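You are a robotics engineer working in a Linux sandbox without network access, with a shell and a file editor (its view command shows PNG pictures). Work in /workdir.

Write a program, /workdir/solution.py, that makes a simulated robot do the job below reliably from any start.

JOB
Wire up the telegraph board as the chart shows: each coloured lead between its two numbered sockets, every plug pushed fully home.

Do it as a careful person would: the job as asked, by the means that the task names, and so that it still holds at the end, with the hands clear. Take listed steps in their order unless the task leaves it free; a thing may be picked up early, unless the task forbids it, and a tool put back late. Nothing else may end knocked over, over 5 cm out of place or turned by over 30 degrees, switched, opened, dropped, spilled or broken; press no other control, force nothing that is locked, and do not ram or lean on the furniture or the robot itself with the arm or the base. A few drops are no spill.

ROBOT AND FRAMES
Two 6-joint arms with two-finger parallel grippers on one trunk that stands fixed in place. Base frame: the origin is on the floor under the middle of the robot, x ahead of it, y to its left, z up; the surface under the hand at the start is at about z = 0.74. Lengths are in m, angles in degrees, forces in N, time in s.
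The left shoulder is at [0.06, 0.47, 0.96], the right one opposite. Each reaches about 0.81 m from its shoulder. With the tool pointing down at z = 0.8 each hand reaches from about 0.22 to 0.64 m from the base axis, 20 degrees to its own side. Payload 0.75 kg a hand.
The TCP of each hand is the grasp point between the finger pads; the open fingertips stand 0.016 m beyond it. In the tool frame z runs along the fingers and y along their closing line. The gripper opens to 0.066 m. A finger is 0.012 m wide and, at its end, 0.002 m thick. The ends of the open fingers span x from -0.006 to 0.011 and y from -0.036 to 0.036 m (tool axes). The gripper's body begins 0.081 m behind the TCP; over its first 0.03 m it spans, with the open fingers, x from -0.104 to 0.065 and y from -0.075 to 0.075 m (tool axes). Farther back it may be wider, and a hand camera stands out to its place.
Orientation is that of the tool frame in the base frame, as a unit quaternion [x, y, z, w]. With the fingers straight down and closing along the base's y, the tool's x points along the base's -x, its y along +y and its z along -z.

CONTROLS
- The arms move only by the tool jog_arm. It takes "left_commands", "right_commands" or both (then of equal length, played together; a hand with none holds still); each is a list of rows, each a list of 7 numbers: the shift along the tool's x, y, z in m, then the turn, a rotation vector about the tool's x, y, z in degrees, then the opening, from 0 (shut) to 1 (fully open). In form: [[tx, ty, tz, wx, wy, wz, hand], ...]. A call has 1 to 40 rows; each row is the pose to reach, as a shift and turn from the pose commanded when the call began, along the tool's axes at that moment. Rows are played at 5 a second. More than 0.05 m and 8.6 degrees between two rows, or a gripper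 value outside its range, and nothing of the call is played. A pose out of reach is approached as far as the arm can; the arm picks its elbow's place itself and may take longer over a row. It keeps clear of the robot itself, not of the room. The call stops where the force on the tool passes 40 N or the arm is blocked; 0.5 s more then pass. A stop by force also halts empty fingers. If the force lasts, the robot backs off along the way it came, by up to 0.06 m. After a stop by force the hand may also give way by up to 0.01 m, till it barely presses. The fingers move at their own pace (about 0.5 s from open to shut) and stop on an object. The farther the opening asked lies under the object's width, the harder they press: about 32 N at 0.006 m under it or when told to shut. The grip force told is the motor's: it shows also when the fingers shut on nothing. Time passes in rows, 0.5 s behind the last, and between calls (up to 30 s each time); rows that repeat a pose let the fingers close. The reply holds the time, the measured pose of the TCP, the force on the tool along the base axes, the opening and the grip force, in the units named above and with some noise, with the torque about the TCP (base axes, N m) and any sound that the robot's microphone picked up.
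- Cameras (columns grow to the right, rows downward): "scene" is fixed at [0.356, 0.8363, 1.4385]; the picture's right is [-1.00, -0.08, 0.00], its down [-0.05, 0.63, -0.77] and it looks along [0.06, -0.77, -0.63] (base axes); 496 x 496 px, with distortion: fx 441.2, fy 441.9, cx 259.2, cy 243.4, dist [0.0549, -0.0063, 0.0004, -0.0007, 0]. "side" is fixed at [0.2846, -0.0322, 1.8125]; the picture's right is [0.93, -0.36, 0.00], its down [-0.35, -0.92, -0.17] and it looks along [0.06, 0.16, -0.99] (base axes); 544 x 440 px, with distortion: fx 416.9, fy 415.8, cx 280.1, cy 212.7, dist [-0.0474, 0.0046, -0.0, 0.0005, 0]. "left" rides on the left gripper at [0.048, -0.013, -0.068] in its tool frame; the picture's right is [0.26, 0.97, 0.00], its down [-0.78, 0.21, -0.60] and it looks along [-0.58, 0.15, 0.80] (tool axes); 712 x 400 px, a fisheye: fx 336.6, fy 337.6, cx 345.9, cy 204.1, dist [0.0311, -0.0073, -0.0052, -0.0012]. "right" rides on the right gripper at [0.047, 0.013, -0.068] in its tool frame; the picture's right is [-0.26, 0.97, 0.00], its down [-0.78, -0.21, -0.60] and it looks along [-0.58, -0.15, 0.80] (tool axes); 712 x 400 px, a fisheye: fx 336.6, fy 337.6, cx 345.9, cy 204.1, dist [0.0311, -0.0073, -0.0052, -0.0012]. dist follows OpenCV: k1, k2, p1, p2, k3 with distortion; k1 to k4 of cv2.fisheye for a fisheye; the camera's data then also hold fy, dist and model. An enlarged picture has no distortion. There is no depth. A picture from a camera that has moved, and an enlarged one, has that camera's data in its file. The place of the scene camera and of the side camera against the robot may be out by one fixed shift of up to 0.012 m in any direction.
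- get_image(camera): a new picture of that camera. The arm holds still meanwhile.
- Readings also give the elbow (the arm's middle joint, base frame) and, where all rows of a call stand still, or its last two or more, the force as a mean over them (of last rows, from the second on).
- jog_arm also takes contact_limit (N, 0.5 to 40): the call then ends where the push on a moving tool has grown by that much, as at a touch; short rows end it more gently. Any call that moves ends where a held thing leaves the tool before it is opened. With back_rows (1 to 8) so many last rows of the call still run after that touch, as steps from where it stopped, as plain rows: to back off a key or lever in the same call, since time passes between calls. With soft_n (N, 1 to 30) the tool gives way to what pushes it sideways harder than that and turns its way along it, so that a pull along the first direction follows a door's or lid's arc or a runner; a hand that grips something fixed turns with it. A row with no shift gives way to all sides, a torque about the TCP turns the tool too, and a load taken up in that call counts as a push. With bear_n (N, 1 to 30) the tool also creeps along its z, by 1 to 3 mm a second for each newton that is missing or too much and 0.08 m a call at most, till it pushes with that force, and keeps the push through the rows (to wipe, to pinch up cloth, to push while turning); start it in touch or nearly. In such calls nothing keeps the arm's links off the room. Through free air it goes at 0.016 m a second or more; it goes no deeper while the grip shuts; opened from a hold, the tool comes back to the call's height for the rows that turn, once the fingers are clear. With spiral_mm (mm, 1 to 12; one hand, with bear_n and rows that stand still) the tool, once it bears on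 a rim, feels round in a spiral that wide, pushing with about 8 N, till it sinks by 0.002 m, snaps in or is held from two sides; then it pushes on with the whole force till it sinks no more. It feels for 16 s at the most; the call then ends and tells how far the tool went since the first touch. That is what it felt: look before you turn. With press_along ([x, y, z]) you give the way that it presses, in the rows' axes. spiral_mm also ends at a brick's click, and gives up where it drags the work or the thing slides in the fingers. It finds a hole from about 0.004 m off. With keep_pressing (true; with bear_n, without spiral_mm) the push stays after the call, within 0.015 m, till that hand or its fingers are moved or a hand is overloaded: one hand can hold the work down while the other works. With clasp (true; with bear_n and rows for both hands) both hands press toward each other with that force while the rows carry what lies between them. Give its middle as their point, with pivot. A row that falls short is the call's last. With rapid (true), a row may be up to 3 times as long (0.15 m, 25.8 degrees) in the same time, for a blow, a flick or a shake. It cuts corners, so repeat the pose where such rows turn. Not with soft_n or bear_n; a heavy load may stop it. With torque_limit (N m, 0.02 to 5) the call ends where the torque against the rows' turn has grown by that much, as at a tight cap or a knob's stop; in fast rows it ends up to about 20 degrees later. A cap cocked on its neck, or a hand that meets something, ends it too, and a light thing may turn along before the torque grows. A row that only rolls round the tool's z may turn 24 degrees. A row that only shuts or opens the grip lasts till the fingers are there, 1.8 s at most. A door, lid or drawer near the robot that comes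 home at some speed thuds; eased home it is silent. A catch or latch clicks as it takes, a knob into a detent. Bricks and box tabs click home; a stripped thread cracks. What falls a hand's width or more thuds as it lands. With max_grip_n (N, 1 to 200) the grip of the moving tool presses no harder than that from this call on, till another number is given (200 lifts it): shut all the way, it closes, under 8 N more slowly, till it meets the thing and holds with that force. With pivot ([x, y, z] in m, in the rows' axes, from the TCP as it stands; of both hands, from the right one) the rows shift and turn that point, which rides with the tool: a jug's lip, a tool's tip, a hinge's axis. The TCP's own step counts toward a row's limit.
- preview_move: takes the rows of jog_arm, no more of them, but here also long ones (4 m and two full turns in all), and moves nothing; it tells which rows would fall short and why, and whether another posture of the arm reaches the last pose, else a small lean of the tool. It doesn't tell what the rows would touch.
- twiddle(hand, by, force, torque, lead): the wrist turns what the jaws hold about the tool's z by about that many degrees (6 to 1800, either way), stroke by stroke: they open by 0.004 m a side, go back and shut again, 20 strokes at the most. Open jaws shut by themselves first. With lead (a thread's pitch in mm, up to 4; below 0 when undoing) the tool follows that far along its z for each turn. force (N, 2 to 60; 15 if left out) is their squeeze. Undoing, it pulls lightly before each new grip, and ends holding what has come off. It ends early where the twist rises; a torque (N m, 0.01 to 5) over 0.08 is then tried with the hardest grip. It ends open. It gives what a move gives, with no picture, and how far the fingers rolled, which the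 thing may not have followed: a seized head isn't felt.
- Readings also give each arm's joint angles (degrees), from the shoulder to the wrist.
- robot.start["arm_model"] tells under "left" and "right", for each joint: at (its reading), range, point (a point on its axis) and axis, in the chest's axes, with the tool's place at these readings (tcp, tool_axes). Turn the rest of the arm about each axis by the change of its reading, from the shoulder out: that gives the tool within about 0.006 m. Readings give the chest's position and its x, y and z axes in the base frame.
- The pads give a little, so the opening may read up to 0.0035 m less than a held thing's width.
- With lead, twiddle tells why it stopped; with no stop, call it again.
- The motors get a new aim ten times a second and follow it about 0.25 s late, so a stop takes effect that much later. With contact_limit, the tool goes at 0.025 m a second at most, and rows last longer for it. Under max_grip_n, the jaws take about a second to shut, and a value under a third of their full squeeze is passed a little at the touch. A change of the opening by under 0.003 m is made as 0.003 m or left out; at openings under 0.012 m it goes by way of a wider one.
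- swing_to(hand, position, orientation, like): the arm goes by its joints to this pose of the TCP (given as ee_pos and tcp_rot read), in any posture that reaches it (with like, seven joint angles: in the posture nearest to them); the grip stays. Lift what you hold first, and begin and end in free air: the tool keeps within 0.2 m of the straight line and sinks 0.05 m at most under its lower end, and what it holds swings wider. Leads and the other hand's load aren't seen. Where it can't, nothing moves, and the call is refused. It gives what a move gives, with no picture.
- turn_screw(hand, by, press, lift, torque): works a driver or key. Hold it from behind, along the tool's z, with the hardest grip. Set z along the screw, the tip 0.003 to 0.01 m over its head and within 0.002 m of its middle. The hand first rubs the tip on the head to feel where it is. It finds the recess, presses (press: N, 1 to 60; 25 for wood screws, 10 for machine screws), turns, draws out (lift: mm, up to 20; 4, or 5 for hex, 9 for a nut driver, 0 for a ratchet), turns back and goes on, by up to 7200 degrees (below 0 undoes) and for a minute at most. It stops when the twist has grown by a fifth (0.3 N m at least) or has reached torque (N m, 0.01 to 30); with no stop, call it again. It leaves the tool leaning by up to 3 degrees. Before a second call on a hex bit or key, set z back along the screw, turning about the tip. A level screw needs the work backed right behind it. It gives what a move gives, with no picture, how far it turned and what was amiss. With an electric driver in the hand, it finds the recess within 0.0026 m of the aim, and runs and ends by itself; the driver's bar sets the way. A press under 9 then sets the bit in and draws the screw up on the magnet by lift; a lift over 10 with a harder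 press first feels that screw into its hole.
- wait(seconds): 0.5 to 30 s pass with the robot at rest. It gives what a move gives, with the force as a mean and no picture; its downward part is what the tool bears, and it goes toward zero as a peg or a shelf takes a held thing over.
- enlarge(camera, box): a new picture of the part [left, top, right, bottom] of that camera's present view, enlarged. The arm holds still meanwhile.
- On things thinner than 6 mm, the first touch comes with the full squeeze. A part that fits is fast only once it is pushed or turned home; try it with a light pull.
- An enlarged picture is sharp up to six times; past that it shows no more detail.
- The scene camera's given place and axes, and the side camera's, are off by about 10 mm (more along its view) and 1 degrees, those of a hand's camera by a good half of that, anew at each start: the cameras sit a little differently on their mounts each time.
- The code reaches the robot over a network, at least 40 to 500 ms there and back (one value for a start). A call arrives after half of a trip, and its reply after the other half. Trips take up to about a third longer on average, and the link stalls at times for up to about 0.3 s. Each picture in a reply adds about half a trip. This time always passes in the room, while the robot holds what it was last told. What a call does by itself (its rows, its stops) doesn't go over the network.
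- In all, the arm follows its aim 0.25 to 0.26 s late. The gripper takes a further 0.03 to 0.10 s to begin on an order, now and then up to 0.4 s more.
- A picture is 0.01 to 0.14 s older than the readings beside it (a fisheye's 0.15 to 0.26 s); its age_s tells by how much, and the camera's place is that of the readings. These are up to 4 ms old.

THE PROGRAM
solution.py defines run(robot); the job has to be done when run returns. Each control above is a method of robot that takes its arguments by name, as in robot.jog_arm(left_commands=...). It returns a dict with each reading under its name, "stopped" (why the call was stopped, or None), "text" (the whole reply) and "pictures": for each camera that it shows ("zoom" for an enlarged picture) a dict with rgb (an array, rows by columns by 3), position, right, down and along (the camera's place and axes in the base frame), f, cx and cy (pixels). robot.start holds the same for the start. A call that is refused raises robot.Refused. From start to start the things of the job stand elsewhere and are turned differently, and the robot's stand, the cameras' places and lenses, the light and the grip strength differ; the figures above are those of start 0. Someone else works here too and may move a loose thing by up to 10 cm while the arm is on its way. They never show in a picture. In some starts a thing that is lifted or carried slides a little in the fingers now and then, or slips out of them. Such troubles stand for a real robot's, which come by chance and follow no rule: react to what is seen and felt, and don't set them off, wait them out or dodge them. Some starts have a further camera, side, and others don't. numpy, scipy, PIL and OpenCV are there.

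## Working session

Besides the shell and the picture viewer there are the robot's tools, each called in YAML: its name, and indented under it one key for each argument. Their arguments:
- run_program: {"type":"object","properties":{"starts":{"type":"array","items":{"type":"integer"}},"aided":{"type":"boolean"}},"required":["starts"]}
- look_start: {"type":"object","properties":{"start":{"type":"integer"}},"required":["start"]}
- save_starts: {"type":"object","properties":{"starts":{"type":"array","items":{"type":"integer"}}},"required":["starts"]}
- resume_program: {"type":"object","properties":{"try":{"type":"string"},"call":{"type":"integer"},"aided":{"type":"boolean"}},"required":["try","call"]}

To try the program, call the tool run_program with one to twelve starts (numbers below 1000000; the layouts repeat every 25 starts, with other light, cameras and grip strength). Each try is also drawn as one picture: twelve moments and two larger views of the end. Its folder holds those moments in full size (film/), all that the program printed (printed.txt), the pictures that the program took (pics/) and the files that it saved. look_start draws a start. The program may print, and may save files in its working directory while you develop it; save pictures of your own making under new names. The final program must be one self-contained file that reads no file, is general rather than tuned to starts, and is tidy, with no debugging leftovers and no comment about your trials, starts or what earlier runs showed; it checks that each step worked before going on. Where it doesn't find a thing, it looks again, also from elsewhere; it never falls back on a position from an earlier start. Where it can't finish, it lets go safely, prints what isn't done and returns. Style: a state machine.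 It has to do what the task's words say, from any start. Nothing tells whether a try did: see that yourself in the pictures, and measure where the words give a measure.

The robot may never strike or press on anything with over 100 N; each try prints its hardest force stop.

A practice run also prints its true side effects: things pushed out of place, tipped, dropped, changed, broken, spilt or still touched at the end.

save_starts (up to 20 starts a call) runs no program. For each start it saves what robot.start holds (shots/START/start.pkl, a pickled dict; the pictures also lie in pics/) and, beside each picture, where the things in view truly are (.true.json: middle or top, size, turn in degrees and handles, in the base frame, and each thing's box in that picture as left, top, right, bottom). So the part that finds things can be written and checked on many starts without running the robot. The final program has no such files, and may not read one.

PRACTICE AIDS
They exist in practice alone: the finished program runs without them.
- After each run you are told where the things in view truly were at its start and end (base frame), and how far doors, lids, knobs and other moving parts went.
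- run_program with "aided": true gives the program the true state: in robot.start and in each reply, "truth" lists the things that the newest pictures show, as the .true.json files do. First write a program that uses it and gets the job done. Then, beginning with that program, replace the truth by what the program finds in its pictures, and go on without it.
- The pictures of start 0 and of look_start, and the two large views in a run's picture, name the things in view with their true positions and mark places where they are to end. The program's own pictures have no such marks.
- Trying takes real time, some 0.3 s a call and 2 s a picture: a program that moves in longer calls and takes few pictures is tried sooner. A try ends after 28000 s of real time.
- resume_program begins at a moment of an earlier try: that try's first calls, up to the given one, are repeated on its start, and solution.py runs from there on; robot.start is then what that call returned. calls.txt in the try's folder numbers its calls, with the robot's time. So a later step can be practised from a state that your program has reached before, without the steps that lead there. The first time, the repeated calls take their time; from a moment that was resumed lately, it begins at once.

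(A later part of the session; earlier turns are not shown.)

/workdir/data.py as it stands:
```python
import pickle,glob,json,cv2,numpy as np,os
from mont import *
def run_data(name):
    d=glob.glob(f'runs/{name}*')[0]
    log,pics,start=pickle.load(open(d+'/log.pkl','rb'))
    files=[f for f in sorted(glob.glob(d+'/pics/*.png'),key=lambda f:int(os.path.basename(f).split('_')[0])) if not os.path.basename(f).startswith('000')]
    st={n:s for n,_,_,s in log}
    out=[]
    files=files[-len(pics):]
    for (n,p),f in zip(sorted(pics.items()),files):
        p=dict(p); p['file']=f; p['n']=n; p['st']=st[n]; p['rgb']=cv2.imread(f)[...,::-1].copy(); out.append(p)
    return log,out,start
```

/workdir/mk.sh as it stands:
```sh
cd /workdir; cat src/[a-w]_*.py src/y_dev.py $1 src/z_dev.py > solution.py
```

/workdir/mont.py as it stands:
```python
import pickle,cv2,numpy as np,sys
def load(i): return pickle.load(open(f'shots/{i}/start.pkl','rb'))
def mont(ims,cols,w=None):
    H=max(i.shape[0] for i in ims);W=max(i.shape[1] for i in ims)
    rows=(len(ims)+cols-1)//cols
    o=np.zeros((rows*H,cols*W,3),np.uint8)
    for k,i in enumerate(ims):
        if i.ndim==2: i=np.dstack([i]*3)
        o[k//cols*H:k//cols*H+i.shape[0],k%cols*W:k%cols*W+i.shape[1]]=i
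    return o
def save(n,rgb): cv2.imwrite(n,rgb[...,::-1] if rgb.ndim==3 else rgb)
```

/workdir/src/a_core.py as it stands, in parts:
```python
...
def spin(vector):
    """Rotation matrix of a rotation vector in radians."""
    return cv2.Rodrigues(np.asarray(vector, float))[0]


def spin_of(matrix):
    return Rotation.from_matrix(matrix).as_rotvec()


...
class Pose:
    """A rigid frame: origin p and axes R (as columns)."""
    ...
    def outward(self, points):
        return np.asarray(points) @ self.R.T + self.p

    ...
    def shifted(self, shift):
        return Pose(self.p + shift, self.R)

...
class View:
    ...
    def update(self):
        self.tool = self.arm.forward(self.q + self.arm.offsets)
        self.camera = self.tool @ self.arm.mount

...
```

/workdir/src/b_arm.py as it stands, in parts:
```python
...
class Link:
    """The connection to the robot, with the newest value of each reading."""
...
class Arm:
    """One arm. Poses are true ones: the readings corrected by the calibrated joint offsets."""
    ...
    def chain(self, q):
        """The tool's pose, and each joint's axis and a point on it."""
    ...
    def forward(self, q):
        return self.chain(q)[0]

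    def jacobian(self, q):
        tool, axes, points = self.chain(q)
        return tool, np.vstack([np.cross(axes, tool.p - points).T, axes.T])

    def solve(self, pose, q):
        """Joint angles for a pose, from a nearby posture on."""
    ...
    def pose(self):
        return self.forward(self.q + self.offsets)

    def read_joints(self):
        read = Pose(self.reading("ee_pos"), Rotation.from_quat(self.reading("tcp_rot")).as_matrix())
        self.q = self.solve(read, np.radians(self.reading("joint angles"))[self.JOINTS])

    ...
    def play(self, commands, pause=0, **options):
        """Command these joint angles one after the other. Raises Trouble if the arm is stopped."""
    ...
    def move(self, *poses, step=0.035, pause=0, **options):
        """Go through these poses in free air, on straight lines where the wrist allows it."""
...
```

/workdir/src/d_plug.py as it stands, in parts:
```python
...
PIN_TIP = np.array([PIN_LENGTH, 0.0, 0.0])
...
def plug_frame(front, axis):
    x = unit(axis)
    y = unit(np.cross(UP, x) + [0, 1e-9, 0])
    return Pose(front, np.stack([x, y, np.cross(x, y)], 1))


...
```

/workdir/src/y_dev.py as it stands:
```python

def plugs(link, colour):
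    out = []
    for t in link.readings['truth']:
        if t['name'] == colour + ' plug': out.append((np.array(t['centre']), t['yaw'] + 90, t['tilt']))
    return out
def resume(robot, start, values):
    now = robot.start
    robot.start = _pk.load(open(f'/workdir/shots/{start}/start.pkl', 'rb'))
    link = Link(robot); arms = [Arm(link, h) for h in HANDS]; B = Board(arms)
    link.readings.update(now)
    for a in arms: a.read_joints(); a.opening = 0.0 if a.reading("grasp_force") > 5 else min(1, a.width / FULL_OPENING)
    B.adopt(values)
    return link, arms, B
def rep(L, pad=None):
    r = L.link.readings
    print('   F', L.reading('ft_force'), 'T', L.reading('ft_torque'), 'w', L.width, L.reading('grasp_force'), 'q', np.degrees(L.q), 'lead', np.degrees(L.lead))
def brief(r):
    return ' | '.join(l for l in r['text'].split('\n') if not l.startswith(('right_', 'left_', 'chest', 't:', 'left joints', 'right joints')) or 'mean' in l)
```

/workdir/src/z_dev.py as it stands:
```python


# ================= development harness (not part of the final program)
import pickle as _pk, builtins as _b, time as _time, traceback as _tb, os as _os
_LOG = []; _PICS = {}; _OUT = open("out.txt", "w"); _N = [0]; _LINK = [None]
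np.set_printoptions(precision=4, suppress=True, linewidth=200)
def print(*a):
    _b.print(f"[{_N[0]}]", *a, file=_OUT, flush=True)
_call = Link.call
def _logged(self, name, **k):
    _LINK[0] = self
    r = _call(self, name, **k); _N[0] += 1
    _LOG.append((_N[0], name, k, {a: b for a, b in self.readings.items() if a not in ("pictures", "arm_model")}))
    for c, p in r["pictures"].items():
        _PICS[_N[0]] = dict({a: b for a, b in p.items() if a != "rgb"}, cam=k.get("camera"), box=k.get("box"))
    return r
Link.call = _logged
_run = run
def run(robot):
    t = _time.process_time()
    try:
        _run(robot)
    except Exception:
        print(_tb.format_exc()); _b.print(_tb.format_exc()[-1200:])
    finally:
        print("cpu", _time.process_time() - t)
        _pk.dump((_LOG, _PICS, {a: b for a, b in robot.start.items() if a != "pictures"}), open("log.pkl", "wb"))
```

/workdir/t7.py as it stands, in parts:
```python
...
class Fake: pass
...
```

View /workdir/v/s.png

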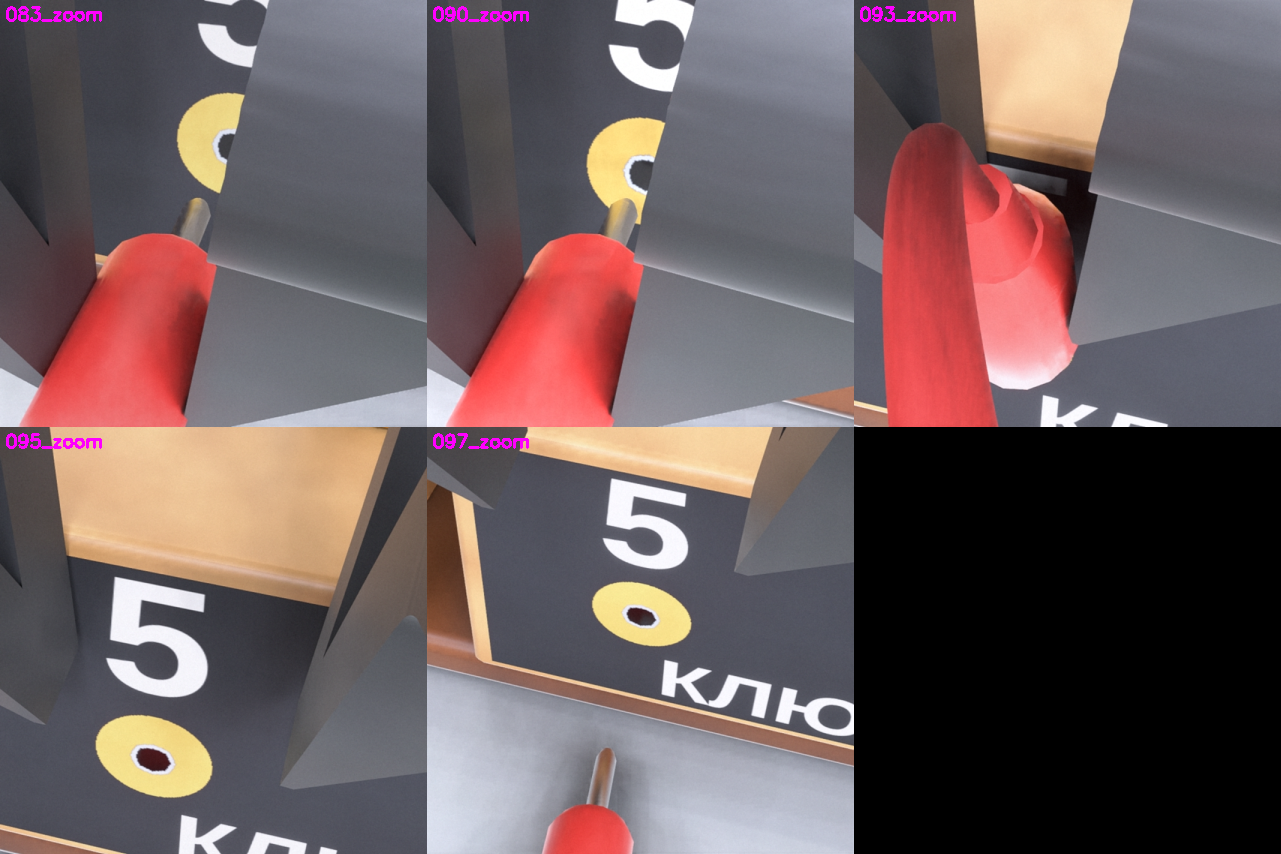

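```bash
cd /workdir; cat > t10.py <<'E'
import sys
from t7 import *
def trace(name, lo=0, hi=10**9, hand='left'):
    log,pics,start=pickle.load(open(glob.glob(f'runs/{name}*')[0]+'/log.pkl','rb')); S=int(name.split('start')[1])
    r=Fake(); r.start=load(S); link=Link(r); a=Arm(link,hand)
    link.readings.update(start); a.read_joints(); cmd=a.forward(a.q); qc=a.q.copy()
    for n,nm,k,st in log:
        if nm!='jog_arm' or f'{hand}_commands' not in k: continue
        q0=a.q; link.readings.update(st); a.read_joints(); row=np.array(k[f'{hand}_commands'][-1])
        cmd=cmd@Pose(row[:3],spin(np.radians(row[3:6]))); qn=a.solve(cmd,a.q)
        if st['stopped']: cmd=a.forward(a.q); qn=a.q
        if lo<=n<=hi: print(n,'dcmd',np.degrees(qn-qc),'dq',np.degrees(a.q-q0),'lead',np.degrees(qn-a.q),'F',st[hand+'_ft_force'],st['stopped'] or '')
        qc=qn
if __name__=='__main__': trace(sys.argv[1],*map(int,sys.argv[2:4]),*sys.argv[4:])
E
python t10.py 012_start1; echo; python t10.py 011_start1 0 10; echo;  python t10.py 009_start1 28 61
```

```text
1 dcmd [-0.93  1.86 -0.46 -0.15 -1.97  0.47] dq [ 19.55  41.52 -11.7  -21.66 -42.44  31.12] lead [-20.48 -39.66  11.24  21.51  40.46 -30.65] F [-7.6, 7.3, 1.3] 
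2 dcmd [-0.32  0.41 -1.99  0.22  0.73 -0.02] dq [-0.13  0.07 -0.32  0.06  0.05 -0.09] lead [-20.66 -39.32   9.57  21.67  41.14 -30.58] F [-4.2, 3.9, -1.2] 
3 dcmd [ 0.21 -0.28  0.26  0.01  0.16 -0.03] dq [ 0.01 -0.01  0.03 -0.01 -0.01  0.01] lead [-20.46 -39.59   9.8   21.69  41.31 -30.63] F [1.7, -2.4, -1.8] 
4 dcmd [ 0.03 -0.16  0.15 -0.02  0.13 -0.06] dq [-0.   -0.    0.01 -0.01  0.01  0.12] lead [-20.43 -39.75   9.94  21.68  41.42 -30.8 ] F [6.0, -6.0, -1.9] 
5 dcmd [ 0.04 -0.16  0.14 -0.01  0.12 -0.05] dq [ 0.01  0.02  0.26  0.09 -0.02 -0.  ] lead [-20.4  -39.92   9.82  21.58  41.57 -30.85] F [7.7, -7.0, -2.1] 
7 dcmd [-0.49  1.06  0.71 -0.22 -1.75  0.32] dq [-0.66  0.72 -1.35  0.01 -0.05 -0.05] lead [-20.24 -39.58  11.89  21.34  39.86 -30.48] F [-7.0, 7.1, 0.4] 
8 dcmd [ 0.06  0.32 -1.86  0.3   0.66  0.09] dq [ 0.1   0.1  -0.24 -0.29  0.09  0.01] lead [-20.28 -39.36  10.27  21.93  40.43 -30.4 ] F [-1.4, 1.0, -0.7] 
9 dcmd [ 0.11 -0.49  0.88 -0.11  0.12 -0.14] dq [ 0.08  0.02 -0.09  0.08  0.02  0.13] lead [-20.24 -39.87  11.24  21.74  40.53 -30.68] F [4.0, -3.2, -0.4] 
10 dcmd [-0.01 -0.07 -0.01 -0.    0.11 -0.04] dq [ 0.01  0.    0.23  0.03 -0.13  0.17] lead [-20.26 -39.94  11.    21.71  40.77 -30.88] F [5.8, -5.8, -0.9] 
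11 dcmd [-0.04  0.07 -0.37  0.04  0.14  0.  ] dq [ 0.04  0.05 -0.07 -0.09  0.13  0.07] lead [-20.35 -39.92  10.7   21.85  40.78 -30.95] F [3.6, -3.5, -3.0] 
13 dcmd [ 17.66  42.44 -21.21 -14.73 -32.9   19.18] dq [ -2.69   2.53 -10.51   7.12   7.88 -11.77] lead [0. 0. 0. 0. 0. 0.] F [6.2, -6.1, -1.2] stopped in row 10 (left hand): the force on the tool passed its limit at 40 N (the readings are from after the stop); the commanded pose is now the measured one
15 dcmd [-0. -0.  0. -0. -0.  0.] dq [ 0.1   0.04  0.06 -0.21 -0.1  -0.01] lead [-0.1  -0.04 -0.06  0.21  0.1   0.01] F [3.7, -4.0, -1.0] 
17 dcmd [ 0.71 -4.42  1.27  0.37  3.68 -0.24] dq [ 0.41 -3.62  1.1   0.43  3.44 -0.36] lead [ 0.2  -0.84  0.11  0.15  0.33  0.12] F [10.2, -8.3, -3.4] 

1 dcmd [-0.93  1.86 -0.46 -0.15 -1.97  0.47] dq [ 19.57  41.73 -12.08 -21.84 -42.2   31.43] lead [-20.5  -39.87  11.62  21.69  40.23 -30.96] F [-6.4, 5.7, 1.7] 
2 dcmd [-0.25  0.1  -1.35  0.14  0.75 -0.11] dq [-0.05  0.04 -0.08  0.11 -0.07 -0.12] lead [-20.7  -39.81  10.35  21.72  41.05 -30.95] F [4.2, -5.0, -1.1] 
3 dcmd [-0.08 -0.14 -0.02 -0.02  0.23 -0.1 ] dq [-0.08  0.    0.26 -0.03 -0.11 -0.  ] lead [-20.69 -39.95  10.07  21.73  41.4  -31.04] F [5.9, -6.8, -2.3] 
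4 dcmd [ 0.1  -0.06 -0.38  0.08  0.28 -0.  ] dq [0.01 0.03 0.1  0.02 0.04 0.01] lead [-20.61 -40.04   9.58  21.8   41.63 -31.06] F [7.0, -4.4, -4.0] 
5 dcmd [ 0.    0.09 -0.68  0.1   0.29  0.01] dq [ 0.01 -0.21  0.07  0.16 -0.   -0.34] lead [-20.61 -39.74   8.84  21.75  41.92 -30.71] F [8.2, -8.2, -4.2] 
7 dcmd [-0.55  0.95  0.87 -0.25 -1.67  0.25] dq [-0.43  0.05 -0.85 -0.74 -0.04  0.73] lead [-20.73 -38.84  10.56  22.23  40.29 -31.18] F [-7.1, 6.2, 2.6] 
8 dcmd [ 0.61 -0.04  0.58  0.08 -0.52  0.25] dq [-0.04  0.75 -0.73  0.45 -0.08 -0.3 ] lead [-20.09 -39.63  11.87  21.86  39.85 -30.63] F [-5.9, 6.0, 2.5] 
9 dcmd [-0.38  0.09 -2.09  0.21  1.28 -0.19] dq [ 0.07  0.07 -0.14 -0.02  0.32 -0.09] lead [-20.53 -39.61   9.92  22.09  40.82 -30.73] F [2.9, -2.9, -3.0] 

29 dcmd [ -27.68  -17.73   26.34   59.78  -17.48 -107.3 ] dq [ -27.77  -18.13   27.2    59.85  -18.08 -106.98] lead [ 0.08  0.25 -0.74  0.28  0.37 -0.22] F [-5.1, 3.1, -0.2] 
31 dcmd [ 24.84 -14.44  24.55 -68.02   1.22  90.86] dq [ 25.02 -13.63  22.99 -68.01   1.86  90.57] lead [-0.1  -0.56  0.82  0.27 -0.26  0.08] F [2.8, -3.4, -1.2] 
33 dcmd [ -35.11    0.59    0.54   63.61  -21.37 -112.78] dq [ -34.9    -0.48    2.01   63.22  -21.85 -111.8 ] lead [-0.3   0.51 -0.65  0.67  0.22 -0.91] F [-5.8, 1.0, 0.9] 
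35 dcmd [ 17.65  10.17 -21.79 -46.5   33.86  99.72] dq [ 16.96  10.33 -22.24 -45.72  33.91  98.27] lead [ 0.4   0.35 -0.2  -0.11  0.17  0.54] F [-6.4, 5.4, 0.6] 
37 dcmd [  3.6  -10.12  -5.56  34.44  -1.24 -86.48] dq [  4.15  -9.96  -5.42  33.74  -1.18 -85.37] lead [-0.15  0.18 -0.35  0.59  0.11 -0.57] F [-5.7, 5.3, -2.0] 
39 dcmd [ 12.87  13.27  -5.04 -29.79   1.9  133.22] dq [ 12.66  13.23  -4.91 -29.83   1.94 133.06] lead [ 0.06  0.22 -0.47  0.64  0.06 -0.41] F [-4.8, 7.5, 0.2] 
41 dcmd [-13.16 -25.04  31.09  11.63 -12.68 -63.35] dq [-12.84 -24.32  30.6   11.85 -12.73 -63.18] lead [-0.26 -0.5   0.02  0.42  0.11 -0.58] F [5.0, -5.8, -1.2] 
43 dcmd [ 0. -0.  0.  0. -0. -0.] dq [ 0.04  0.02 -0.05 -0.08  0.28  0.06] lead [-0.3  -0.52  0.07  0.5  -0.17 -0.64] F [2.8, -2.0, -3.6] 
44 dcmd [ -2.11  26.55  -8.83 -20.3  -17.09  25.35] dq [ -2.58  25.53  -8.35 -20.16 -17.19  24.95] lead [ 0.17  0.51 -0.42  0.36 -0.06 -0.24] F [-1.9, 2.3, 3.7] 
46 dcmd [ 0.15  0.84 -1.11 -0.    0.    0.  ] dq [-0.01  0.97 -1.18  0.27  0.1  -0.06] lead [ 0.33  0.38 -0.35  0.1  -0.17 -0.18] F [-4.4, 4.0, 2.1] 
47 dcmd [ 0.13 -1.11 -0.02  0.   -0.   -0.  ] dq [ 0.42  0.03  0.06 -0.86 -0.    0.7 ] lead [ 0.05 -0.76 -0.43  0.96 -0.16 -0.88] F [1.2, -0.1, -3.9] 
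48 dcmd [-0.23 -0.12  0.79 -0.   -0.   -0.  ] dq [-0.18 -0.04 -0.05  1.07  0.02 -1.23] lead [ 0.   -0.84  0.42 -0.11 -0.19  0.35] F [2.4, -3.0, -3.8] 
49 dcmd [-0.14 -0.09 -0.75 -0.    0.    0.  ] dq [-0.14  0.01 -0.19 -0.23  0.08  0.25] lead [ 0.   -0.94 -0.14  0.12 -0.26  0.1 ] F [-0.9, 1.8, -4.1] 
50 dcmd [ 0.14 -0.07  0.7   0.   -0.   -0.  ] dq [ 0.06  0.01  0.03 -0.39  0.14  0.84] lead [ 0.08 -1.02  0.53  0.51 -0.4  -0.74] F [5.6, -5.1, -4.3] 
51 dcmd [ 0.11 -0.05  0.08 -0.   -0.    0.  ] dq [-0.03 -0.02  0.28  0.08 -0.34 -0.24] lead [ 0.23 -1.06  0.32  0.42 -0.07 -0.5 ] F [6.4, -5.6, -4.2] 
52 dcmd [ 0.06  3.58 -1.57 -0.02 -0.    0.02] dq [ 0.03  2.13 -0.89  0.26 -0.02 -0.47] lead [ 0.26  0.4  -0.36  0.14 -0.05 -0.01] F [-5.2, 4.4, 2.8] 
53 dcmd [-0.27  0.16 -0.31  0.   -0.   -0.  ] dq [ 0.04  0.32 -0.46 -0.08  0.07 -0.04] lead [-0.04  0.24 -0.22  0.22 -0.12  0.04] F [-4.6, 4.7, 2.0] 
54 dcmd [-0.04 -1.08  0.61 -0.   -0.    0.  ] dq [-0.07 -0.03  0.06  0.18  0.05  0.12] lead [-0.01 -0.8   0.33  0.04 -0.17 -0.08] F [3.2, -4.0, -4.0] 
55 dcmd [-0.   -0.09  0.    0.   -0.   -0.  ] dq [ 0.02  0.04 -0.1  -0.01  0.19  0.1 ] lead [-0.03 -0.94  0.44  0.05 -0.36 -0.18] F [4.7, -4.4, -3.7] 
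56 dcmd [ 0.13 -0.09  0.   -0.   -0.    0.  ] dq [0. 0. 0. 0. 0. 0.] lead [ 0.1  -1.03  0.44  0.05 -0.36 -0.18] F [4.5, -4.5, -5.1] 
57 dcmd [ 0.03 -0.09  0.   -0.   -0.    0.  ] dq [0. 0. 0. 0. 0. 0.] lead [ 0.13 -1.12  0.44  0.05 -0.36 -0.18] F [2.4, -2.3, -4.1] 
58 dcmd [ 0.04  2.19 -1.07 -0.    0.01  0.  ] dq [ 0.06  0.31 -0.17 -0.48  0.02  0.13] lead [ 0.12  0.77 -0.47  0.53 -0.37 -0.31] F [-11.4, 7.7, 12.8] 
59 dcmd [ 0.08  0.64 -0.26  0.    0.   -0.  ] dq [ 0.07  0.08 -0.17  0.01  0.2   0.01] lead [ 0.13  1.32 -0.55  0.52 -0.57 -0.32] F [-15.7, 10.9, 21.9] 
60 dcmd [ 0.06  0.61 -0.2   0.    0.01 -0.  ] dq [ 0.01  0.12 -0.35  0.5   0.42 -0.87] lead [ 0.18  1.81 -0.4   0.03 -0.98  0.55] F [-18.5, 14.2, 26.8] 
61 dcmd [-0.11 -1.77  0.23  0.08  1.44 -0.79] dq [ 0.07  0.04 -0.17  0.1   0.46 -0.24] lead [0. 0. 0. 0. 0. 0.] F [-3.7, 2.5, 7.6] stopped in row 1 (left hand): the force on the tool passed its limit at 40 N (the readings are from after the stop); the commanded pose is now the measured one
```

```bash
cd /workdir; python - <<'E'
import pickle,numpy as np
log,pics,start=pickle.load(open('runs/009_start1/log.pkl','rb'))
for n,nm,k,st in log[42:]:
    print(n,nm,np.round(k.get('left_commands',[[0]])[-1],5).tolist(),st['left_joint angles'],st['left_ee_pos'],st['left_tcp_rot'],st['left_elbow'],st['t'])
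print(pics[45]); print(log[50][3]['text'])
E
cat e3.py | head -60; cat e4.py | head -60
```

```text
43 jog_arm [0.0, 0.0, 0.0, 0.0, 0.0, 0.0, 0.45455] [42.3, 3.6, 0.0, 119.4, -14.6, 47.5, 49.3] [0.355, 0.2516, 0.8989] [0.017, 0.991, 0.012, 0.129] [0.118, 0.4168, 1.256] 83.8
44 jog_arm [-0.0419, -0.01897, 0.1426, -3.38047, -6.27735, -7.11505, 0.45455] [39.8, 29.2, 0.0, 111.0, -34.8, 30.5, 74.3] [0.4325, 0.2351, 0.7768] [-0.049, 0.981, 0.028, 0.187] [0.2118, 0.343, 1.1929] 85.8
45 enlarge [0] [39.8, 29.2, 0.0, 111.0, -34.8, 30.5, 74.3] [0.4325, 0.2351, 0.7768] [-0.049, 0.981, 0.028, 0.187] [0.2118, 0.343, 1.1929] 85.8
46 jog_arm [-0.00215, -0.0048, 0.00266, 0.23081, -0.19171, 0.06136, 0.45455] [39.8, 30.1, 0.0, 109.9, -34.6, 30.5, 74.3] [0.4362, 0.2319, 0.7741] [-0.051, 0.981, 0.027, 0.187] [0.2151, 0.341, 1.1899] 86.8
47 jog_arm [-0.00508, -0.0032, -0.0075, 0.80017, -0.79286, -0.2054, 0.45455] [40.1, 30.1, 0.0, 109.9, -35.2, 30.5, 74.7] [0.4354, 0.23, 0.7742] [-0.047, 0.98, 0.028, 0.19] [0.215, 0.3401, 1.1901] 87.6
48 jog_arm [0.0034, 0.0052, 0.0014, -0.53399, 0.47631, -0.01449, 0.45455] [40.0, 30.1, 0.0, 109.9, -34.4, 30.5, 73.8] [0.4349, 0.2303, 0.774] [-0.046, 0.981, 0.027, 0.186] [0.215, 0.3401, 1.1901] 88.4
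49 jog_arm [-0.00581, -0.00314, -0.00199, 0.50329, -0.58522, -0.36697, 0.45455] [39.9, 30.1, 0.0, 109.7, -34.5, 30.7, 73.9] [0.4368, 0.2307, 0.7749] [-0.048, 0.981, 0.027, 0.188] [0.215, 0.3401, 1.1901] 89.3
50 jog_arm [0.00462, 0.00256, 0.00075, -0.35804, 0.4304, 0.30347, 0.45455] [39.9, 30.1, 0.0, 109.8, -34.8, 30.7, 74.6] [0.4368, 0.2312, 0.7749] [-0.052, 0.98, 0.028, 0.189] [0.215, 0.3401, 1.1901] 90.0
51 jog_arm [0.00072, -0.00042, -0.0004, 0.02814, 0.01232, 0.11197, 0.45455] [39.9, 30.1, 0.0, 110.1, -35.0, 30.3, 74.6] [0.4357, 0.2315, 0.7739] [-0.05, 0.981, 0.027, 0.188] [0.215, 0.3401, 1.1901] 90.8
52 jog_arm [0.0085, -0.00058, 0.01935, -1.30107, 1.38651, 0.62918, 0.45455] [39.9, 32.3, 0.0, 109.2, -34.7, 30.3, 74.2] [0.4347, 0.2315, 0.761] [-0.046, 0.982, 0.034, 0.179] [0.221, 0.335, 1.182] 91.6
53 jog_arm [-0.00234, 0.00039, 0.00091, 0.00454, -0.09106, -0.29413, 0.45455] [39.9, 32.6, 0.0, 108.6, -34.7, 30.4, 74.1] [0.4363, 0.2301, 0.7604] [-0.045, 0.982, 0.034, 0.18] [0.2221, 0.3342, 1.181] 92.5
54 jog_arm [-0.00178, 0.00103, -0.00557, 0.29693, -0.3277, -0.16978, 0.45455] [39.9, 32.6, 0.0, 108.6, -34.5, 30.6, 74.2] [0.436, 0.2308, 0.7603] [-0.048, 0.982, 0.034, 0.179] [0.2221, 0.3342, 1.181] 93.2
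55 jog_arm [-0.00048, -0.0002, -0.00061, 0.06253, -0.06582, -0.02727, 0.45455] [39.9, 32.6, 0.0, 108.6, -34.6, 30.6, 74.3] [0.4362, 0.2309, 0.7604] [-0.049, 0.982, 0.035, 0.179] [0.2228, 0.3339, 1.181] 94.0
56 jog_arm [0.00015, -0.001, -0.00084, 0.10682, -0.06776, 0.09958, 0.45455] [39.9, 32.6, 0.0, 108.6, -34.6, 30.6, 74.3] [0.4362, 0.2309, 0.7604] [-0.049, 0.982, 0.035, 0.179] [0.2228, 0.3339, 1.181] 94.8
57 jog_arm [-0.0003, -0.00038, -0.00064, 0.07009, -0.06289, 0.00401, 0.45455] [39.9, 32.6, 0.0, 108.6, -34.6, 30.6, 74.3] [0.4362, 0.2309, 0.7604] [-0.049, 0.982, 0.035, 0.179] [0.2228, 0.3339, 1.181] 95.6
58 jog_arm [0.0046, -0.00086, 0.01172, -0.73135, 0.77634, 0.35521, 0.45455] [39.9, 32.9, 0.0, 108.4, -35.0, 30.6, 74.4] [0.4368, 0.2308, 0.759] [-0.046, 0.982, 0.037, 0.18] [0.223, 0.333, 1.18] 96.4
59 jog_arm [0.00203, -0.0004, 0.00344, -0.22692, 0.2642, 0.18562, 0.45455] [40.0, 33.0, 0.0, 108.2, -34.9, 31.0, 74.3] [0.437, 0.2304, 0.759] [-0.046, 0.982, 0.038, 0.18] [0.223, 0.3329, 1.1791] 97.2
60 jog_arm [0.00216, -0.0, 0.0034, -0.25542, 0.28626, 0.17385, 0.45455] [40.0, 33.1, 0.0, 107.9, -34.4, 31.4, 73.5] [0.4373, 0.23, 0.7591] [-0.043, 0.982, 0.04, 0.178] [0.2241, 0.3321, 1.1791] 98.0
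61 jog_arm [0.00239, 0.00037, 0.00344, -0.28933, 0.32002, 0.17227, 0.45455] [40.1, 33.2, 0.0, 107.7, -34.4, 31.8, 73.3] [0.4371, 0.2303, 0.7593] [-0.042, 0.982, 0.043, 0.177] [0.2241, 0.3321, 1.1791] 99.0
{'position': array([0.3647, 0.2131, 0.8222]), 'right': array([-0.3397,  0.9388, -0.0577]), 'down': array([0.4801, 0.2258, 0.8478]), 'along': array([ 0.8088,  0.2603, -0.5273]), 'f': 1084.8, 'cx': 335.5, 'cy': 763.7, 'age_s': 0.219, 'cam': 'left', 'box': [257, 0, 445, 188]}
t: 90.8
left_ee_pos: [0.4357, 0.2315, 0.7739]
left_tcp_rot: [-0.05, 0.981, 0.027, 0.188]
left_ft_force: [6.4, -5.6, -4.2]
left_ft_torque: [0.19, 0.09, 0.09]
left_width: 0.03
left_grasp_force: 0.0
left_joint angles: [39.9, 30.1, 0.0, 110.1, -35.0, 30.3, 74.6]
left_elbow: [0.215, 0.3401, 1.1901]
right_ee_pos: [0.3248, -0.4571, 1.0019]
right_tcp_rot: [0.019, 1.0, -0.017, -0.003]
right_ft_force: [0.8, 1.1, -3.9]
right_ft_torque: [-0.03, -0.03, -0.02]
right_width: 0.066
right_grasp_force: 0.1
right_joint angles: [4.2, -16.2, 0.0, 118.4, -2.0, 78.4, 6.8]
right_elbow: [0.0339, -0.4719, 1.265]
left joints allow a turn about the tool's z of: [250.0, -100.0]
chest position: [-0.0001, -0.0002, 0.9601]
chest axes: [[1.0, 0.0, 0.0], [0.0, 1.0, 0.0], [0.0, 0.0, 1.0]]
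def run(robot):
    b=Bot(robot)
    rng=np.random.default_rng(1)
    b.move('right',[0.33,-0.4,1.0],tool())
    for h,sg in (('left',1),('right',-1)):
        for k in range(36):
            y=rng.uniform(0.06,0.36) if h=='left' else rng.uniform(-0.28,-0.02)
            x=rng.uniform(0.32,0.47); z=rng.uniform(0.80,0.95)
            p=[x,y,z]; R=tool(rng.uniform(-35,35),rng.uniform(10,45),rng.uniform(-12,12))
            rows=b.rows(h,p,R,grip=0.0 if k%2 else 1.0,hold=1)
            if 'every row is in reach' not in b.call('preview_move',**{h+'_commands':rows})['text']: continue
            b.move(h,p,R,hold=2); b.pic(h)
        b.move(h,[0.33,sg*0.45,1.0],tool())
    b.dump()
import builtins
def run(robot):
    b=Bot(robot)
    global print
    print=lambda *a:None
    b.move('right',[0.33,-0.4,1.0],tool())
    R=tool(0,25)
    b.move('left',[0.42,0.2,0.82],R,hold=2)
    def jog(d,hold=0,n=1):
        v=(R.T@np.array(d)/1000); b.call('jog_arm',left_commands=[[*(v*(k+1)/n).tolist(),0,0,0,1] for k in range(n)]+[[*v.tolist(),0,0,0,1]]*hold)
    jog([0,0,0],5)
    for k in range(8): jog([2,0,0])
    jog([0,0,0],10)
    for k in range(8): jog([0,0,2])
    for k in range(8): jog([0,0,-2])
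    for k in range(6): jog([0,2,0])
    for k in range(6): jog([0,-2,0])
    jog([0,0,0],10)
    b.dump()
```

```bash
cd /workdir; cat > t11.py <<'E'
import sys
from t7 import *
import matplotlib; matplotlib.use('Agg'); import matplotlib.pyplot as plt
def trace(name, hand='left'):
    log,pics,start=pickle.load(open(glob.glob(f'runs/{name}*')[0]+'/log.pkl','rb')); S=int(name.split('start')[1])
    r=Fake(); r.start=load(S); link=Link(r); a=Arm(link,hand)
    a.read_joints(); cmd=a.forward(a.q); out=[]
    for n,nm,k,st in log:
        if nm!='jog_arm' or f'{hand}_commands' not in k: continue
        q0=a.q; link.readings.update(st); a.read_joints(); row=np.array(k[f'{hand}_commands'][-1])
        cmd=cmd@Pose(row[:3],spin(np.radians(row[3:6]))); qn=a.solve(cmd,a.q)
        if st['stopped']: cmd=a.forward(a.q); qn=a.q; continue
        J=a.jacobian(a.q)[1]; tau=-J.T@np.r_[st[hand+'_ft_force'],st[hand+'_ft_torque']]
        out.append(np.r_[np.degrees(qn-a.q),tau,np.degrees(a.q-q0)])
    return np.array(out)
D=trace('009_start1'); E=trace('009_start1','right')
f,ax=plt.subplots(2,3,figsize=(14,8))
for j,a in enumerate(ax.ravel()):
    a.scatter(D[:,j],D[:,6+j],c=np.arange(len(D))); a.scatter(E[:,j],E[:,6+j],c='r',marker='x'); a.set_title(f'joint {j}'); a.grid()
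plt.savefig('v/k.png',dpi=80)
E
python t11.py
```

```text
Traceback (most recent call last):
  File "/workdir/t11.py", line 3, in <module>
    import matplotlib; matplotlib.use('Agg'); import matplotlib.pyplot as plt
    ^^^^^^^^^^^^^^^^^
ModuleNotFoundError: No module named 'matplotlib'
```

View /workdir/v/k.png

```text
The path /workdir/v/k.png does not exist. Please provide a valid path.
```

```bash
cd /workdir; cat > plot.py <<'E'
import cv2,numpy as np
from mont import *
COL=[(0,0,220),(220,0,0),(0,150,0),(200,120,0),(150,0,150),(0,150,150)]
def panel(series,title='',W=440,H=330,line=False):
    im=np.full((H,W,3),255,np.uint8); al=np.concatenate([np.c_[x,y] for x,y in series]); lo,hi=al.min(0),al.max(0); sp=np.maximum(hi-lo,1e-9); lo=lo-0.05*sp; hi=hi+0.05*sp
    f=lambda x,y:(int(45+(x-lo[0])/(hi[0]-lo[0])*(W-50)),int(H-20-(y-lo[1])/(hi[1]-lo[1])*(H-40)))
    for k in (0,1):
        st=10**np.floor(np.log10((hi[k]-lo[k])/2.5)); st*= 1 if (hi[k]-lo[k])/st<8 else 2 if (hi[k]-lo[k])/st<16 else 5
        for t in np.arange(np.ceil(lo[k]/st),hi[k]/st)*st:
            a,b=(f(t,lo[1]),f(t,hi[1])) if k==0 else (f(lo[0],t),f(hi[0],t)); cv2.line(im,a,b,(150,)*3 if abs(t)<1e-12 else (225,)*3,1)
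            cv2.putText(im,f'{t:.3g}',(a[0]-10,H-5) if k==0 else (2,a[1]+4),0,0.38,(0,0,0),1)
    for c,(x,y) in zip(COL*9,series):
        P=[f(a,b) for a,b in zip(x,y)]
        for p in P: cv2.circle(im,p,2,c,-1)
        if line:
            for p,q in zip(P,P[1:]): cv2.line(im,p,q,c,1)
    cv2.putText(im,title,(50,14),0,0.5,(0,0,0),1); return im
E
sed -i '/matplotlib/d; /^f,ax/,$d' t11.py; cat >> t11.py <<'E'
from plot import *
save('v/k.png',mont([panel([(D[:,j],D[:,6+j]),(E[:,j],E[:,6+j]),(D[-3:,j],D[-3:,6+j])],f'joint {j}') for j in range(6)],3))
E
python t11.py
```

```text
(no output)
```

View /workdir/v/k.png

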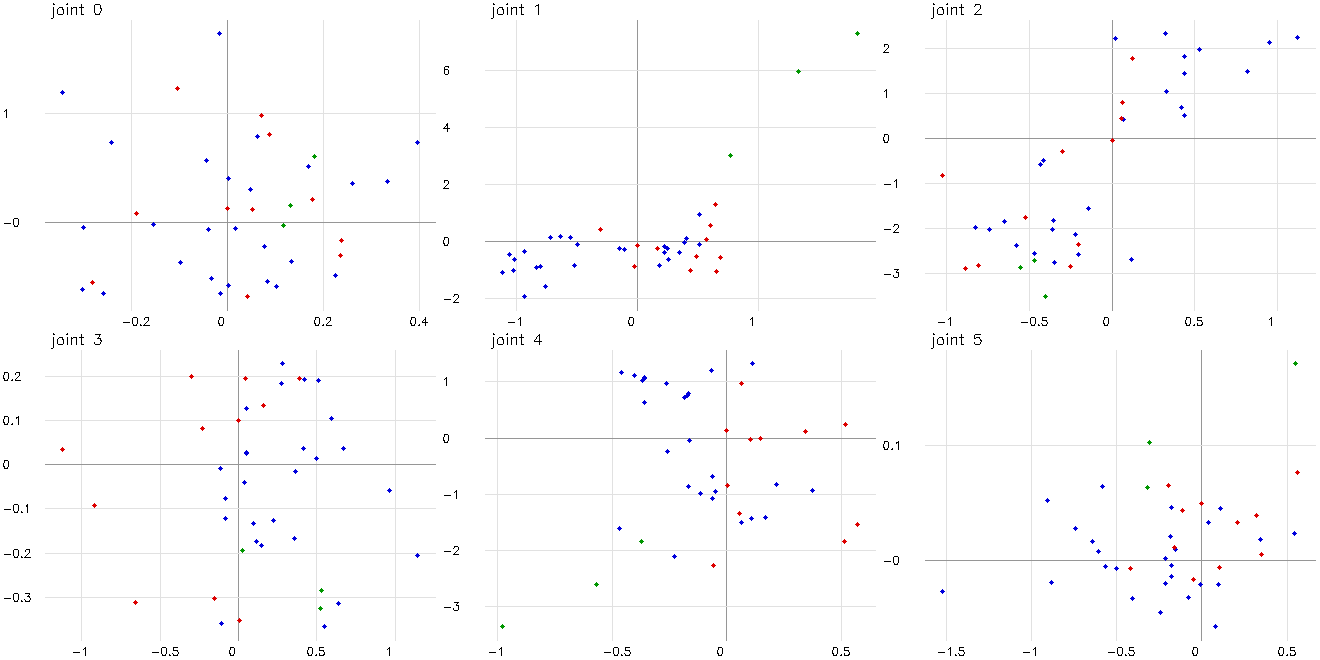

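```bash
cd /workdir; cat > t11.py <<'E'
import sys
from t7 import *
from plot import *
def trace(name, hand='left'):
    log,pics,start=pickle.load(open(glob.glob(f'runs/{name}*')[0]+'/log.pkl','rb')); S=int(name.split('start')[1])
    r=Fake(); r.start=load(S); link=Link(r); a=Arm(link,hand)
    a.read_joints(); cmd=a.forward(a.q); out=[]
    for n,nm,k,st in log:
        if nm!='jog_arm' or f'{hand}_commands' not in k: continue
        q0=a.q; link.readings.update(st); a.read_joints(); row=np.array(k[f'{hand}_commands'][-1])
        cmd=cmd@Pose(row[:3],spin(np.radians(row[3:6]))); qn=a.solve(cmd,a.q)
        if st['stopped']: cmd=a.forward(a.q); qn=a.q; continue
        tool,axes,points=a.chain(a.q); F=np.array(st[hand+'_ft_force']); 
        tau=-np.cross(axes,points[4]-points)@F; tau[3:]=-axes[3:]@np.array(st[hand+'_ft_torque'])
        out.append(np.r_[np.degrees(qn-a.q),tau,np.degrees(a.q-q0)])
    return np.array(out)
if __name__=='__main__':
    D=np.r_[trace('009_start1')[:-3],trace('007_start1')]; E=trace('009_start1','right')
    save('v/k.png',mont([panel([(D[:,j],D[:,6+j]),(E[:,j],E[:,6+j])],f'joint {j}') for j in range(6)],3))
E
python t11.py
```

```text
(no output)
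```

View /workdir/v/k.png

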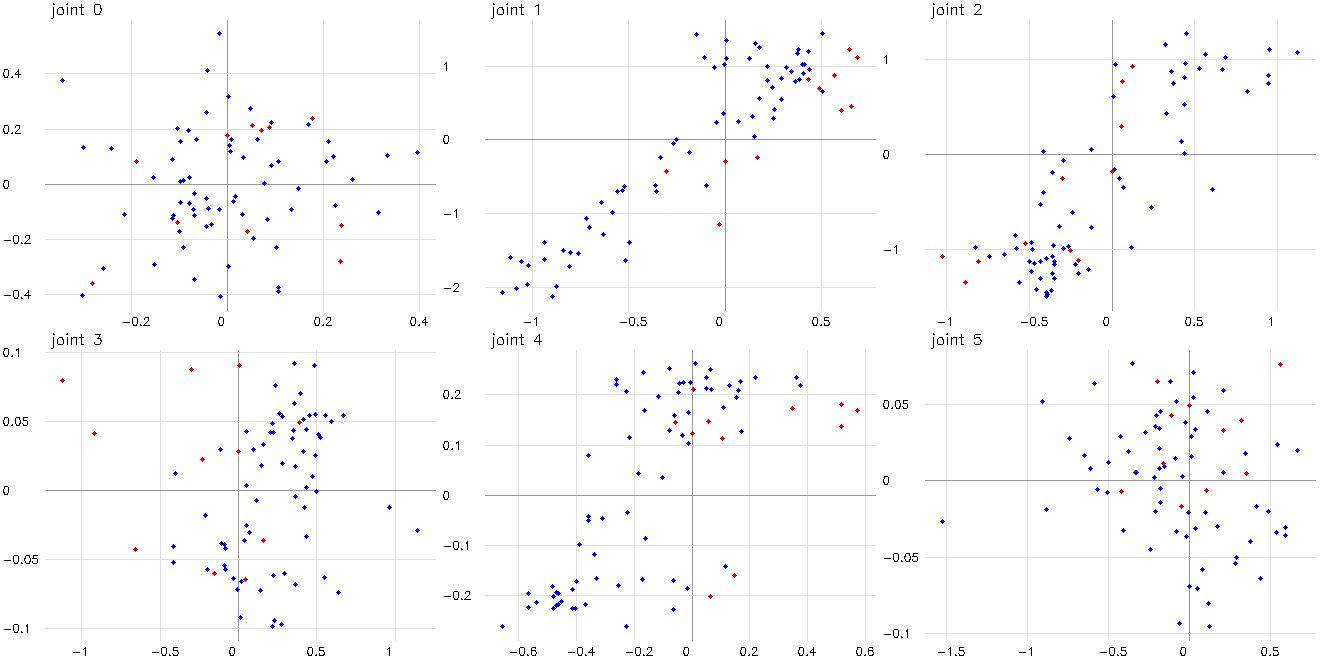

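```bash
cd /workdir; cat > src/x_exp.py <<'E'
def run(robot):
    link, arms, B = resume(robot, 1, _pk.load(open('/workdir/runs/009_start1/values.pkl', 'rb'))); L, R = arms
    held = plug_frame([-0.0091, 0, 0.0178], [-0.9413, 0.0, 0.3373])
    tip = held.outward(PIN_TIP); n = B.face.R[:, 0]
    home = L.pose
    for step, count, rows, pause in ((0.0005, 24, 1, 0), (0.001, 24, 1, 0), (0.002, 16, 1, 0), (0.002, 16, 4, 0), (0.001, 24, 1, 2), (0.004, 8, 1, 0)):
        L.move(home.shifted([-0.04, 0, 0.02]), home.shifted([-0.015, 0, 0.02]), step=0.005)
        P = []
        for k in range(count):
            P.append(np.r_[L.pose.outward(tip) * 1000, np.degrees(spin_of(L.pose.R @ home.R.T))])
            cmd = L.forward(L.q + L.lead)
            L.play([L.solve(cmd.shifted(n * step * (j + 1) / rows), L.q) for j in range(rows)], pause)
        D = np.diff(P, axis=0)
        print(step, rows, pause, 'mean', D.mean(0), 'sd step', D.std(0), 'sd', np.std(P, 0)); print(np.round(np.array(P) - P[0], 1).T)
E
sh mk.sh src/x_exp.py
```

```text
(no output)
```

resume_program:
  try: "010_start1"
  call: 60

```text
start 1: the program ran to its end; ended at 227 s after 118 calls; force stops 0; side effects: wire red lead b is still touched; picture: runs/013_start1/film.png
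truly, at the start (base frame, m): red lead middle [0.328, 0.242, 0.743]; red plug middle [0.432, 0.286, 0.746], turned -82.0 degrees; red plug middle [0.44, 0.23, 0.746], turned -82.0 degrees; blue lead middle [0.388, -0.189, 0.743]; blue plug middle [0.498, -0.159, 0.746], turned -89.0 degrees; blue plug middle [0.499, -0.215, 0.746], turned -89.0 degrees; green lead middle [0.337, 0.103, 0.743]; green plug middle [0.45, 0.096, 0.746], turned -108.0 degrees; green plug middle [0.433, 0.042, 0.746], turned -108.0 degrees; yellow lead middle [0.391, 0.336, 0.743]; yellow plug middle [0.5, 0.36, 0.746], turned -88.0 degrees; yellow plug middle [0.502, 0.304, 0.746], turned -88.0 degrees; white lead middle [0.367, -0.011, 0.743]; white plug middle [0.48, -0.013, 0.746], turned -105.0 degrees; white plug middle [0.465, -0.067, 0.746], turned -105.0 degrees
truly, at the end (base frame, m): red lead middle [0.373, 0.165, 0.756]; red plug middle [0.434, 0.284, 0.746], turned -48.0 degrees; red plug middle [0.508, 0.124, 0.796], turned -90.0 degrees; blue lead middle [0.388, -0.189, 0.743]; blue plug middle [0.498, -0.159, 0.746], turned -89.0 degrees; blue plug middle [0.499, -0.215, 0.746], turned -89.0 degrees; green lead middle [0.337, 0.103, 0.743]; green plug middle [0.45, 0.096, 0.746], turned -108.0 degrees; green plug middle [0.433, 0.042, 0.746], turned -108.0 degrees; yellow lead middle [0.391, 0.336, 0.743]; yellow plug middle [0.5, 0.36, 0.746], turned -88.0 degrees; yellow plug middle [0.502, 0.304, 0.746], turned -88.0 degrees; white lead middle [0.367, -0.011, 0.743]; white plug middle [0.48, -0.013, 0.746], turned -105.0 degrees; white plug middle [0.465, -0.067, 0.746], turned -105.0 degrees; wiring chart middle [0.815, 0.207, 0.873], turned -80.0 degrees
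```

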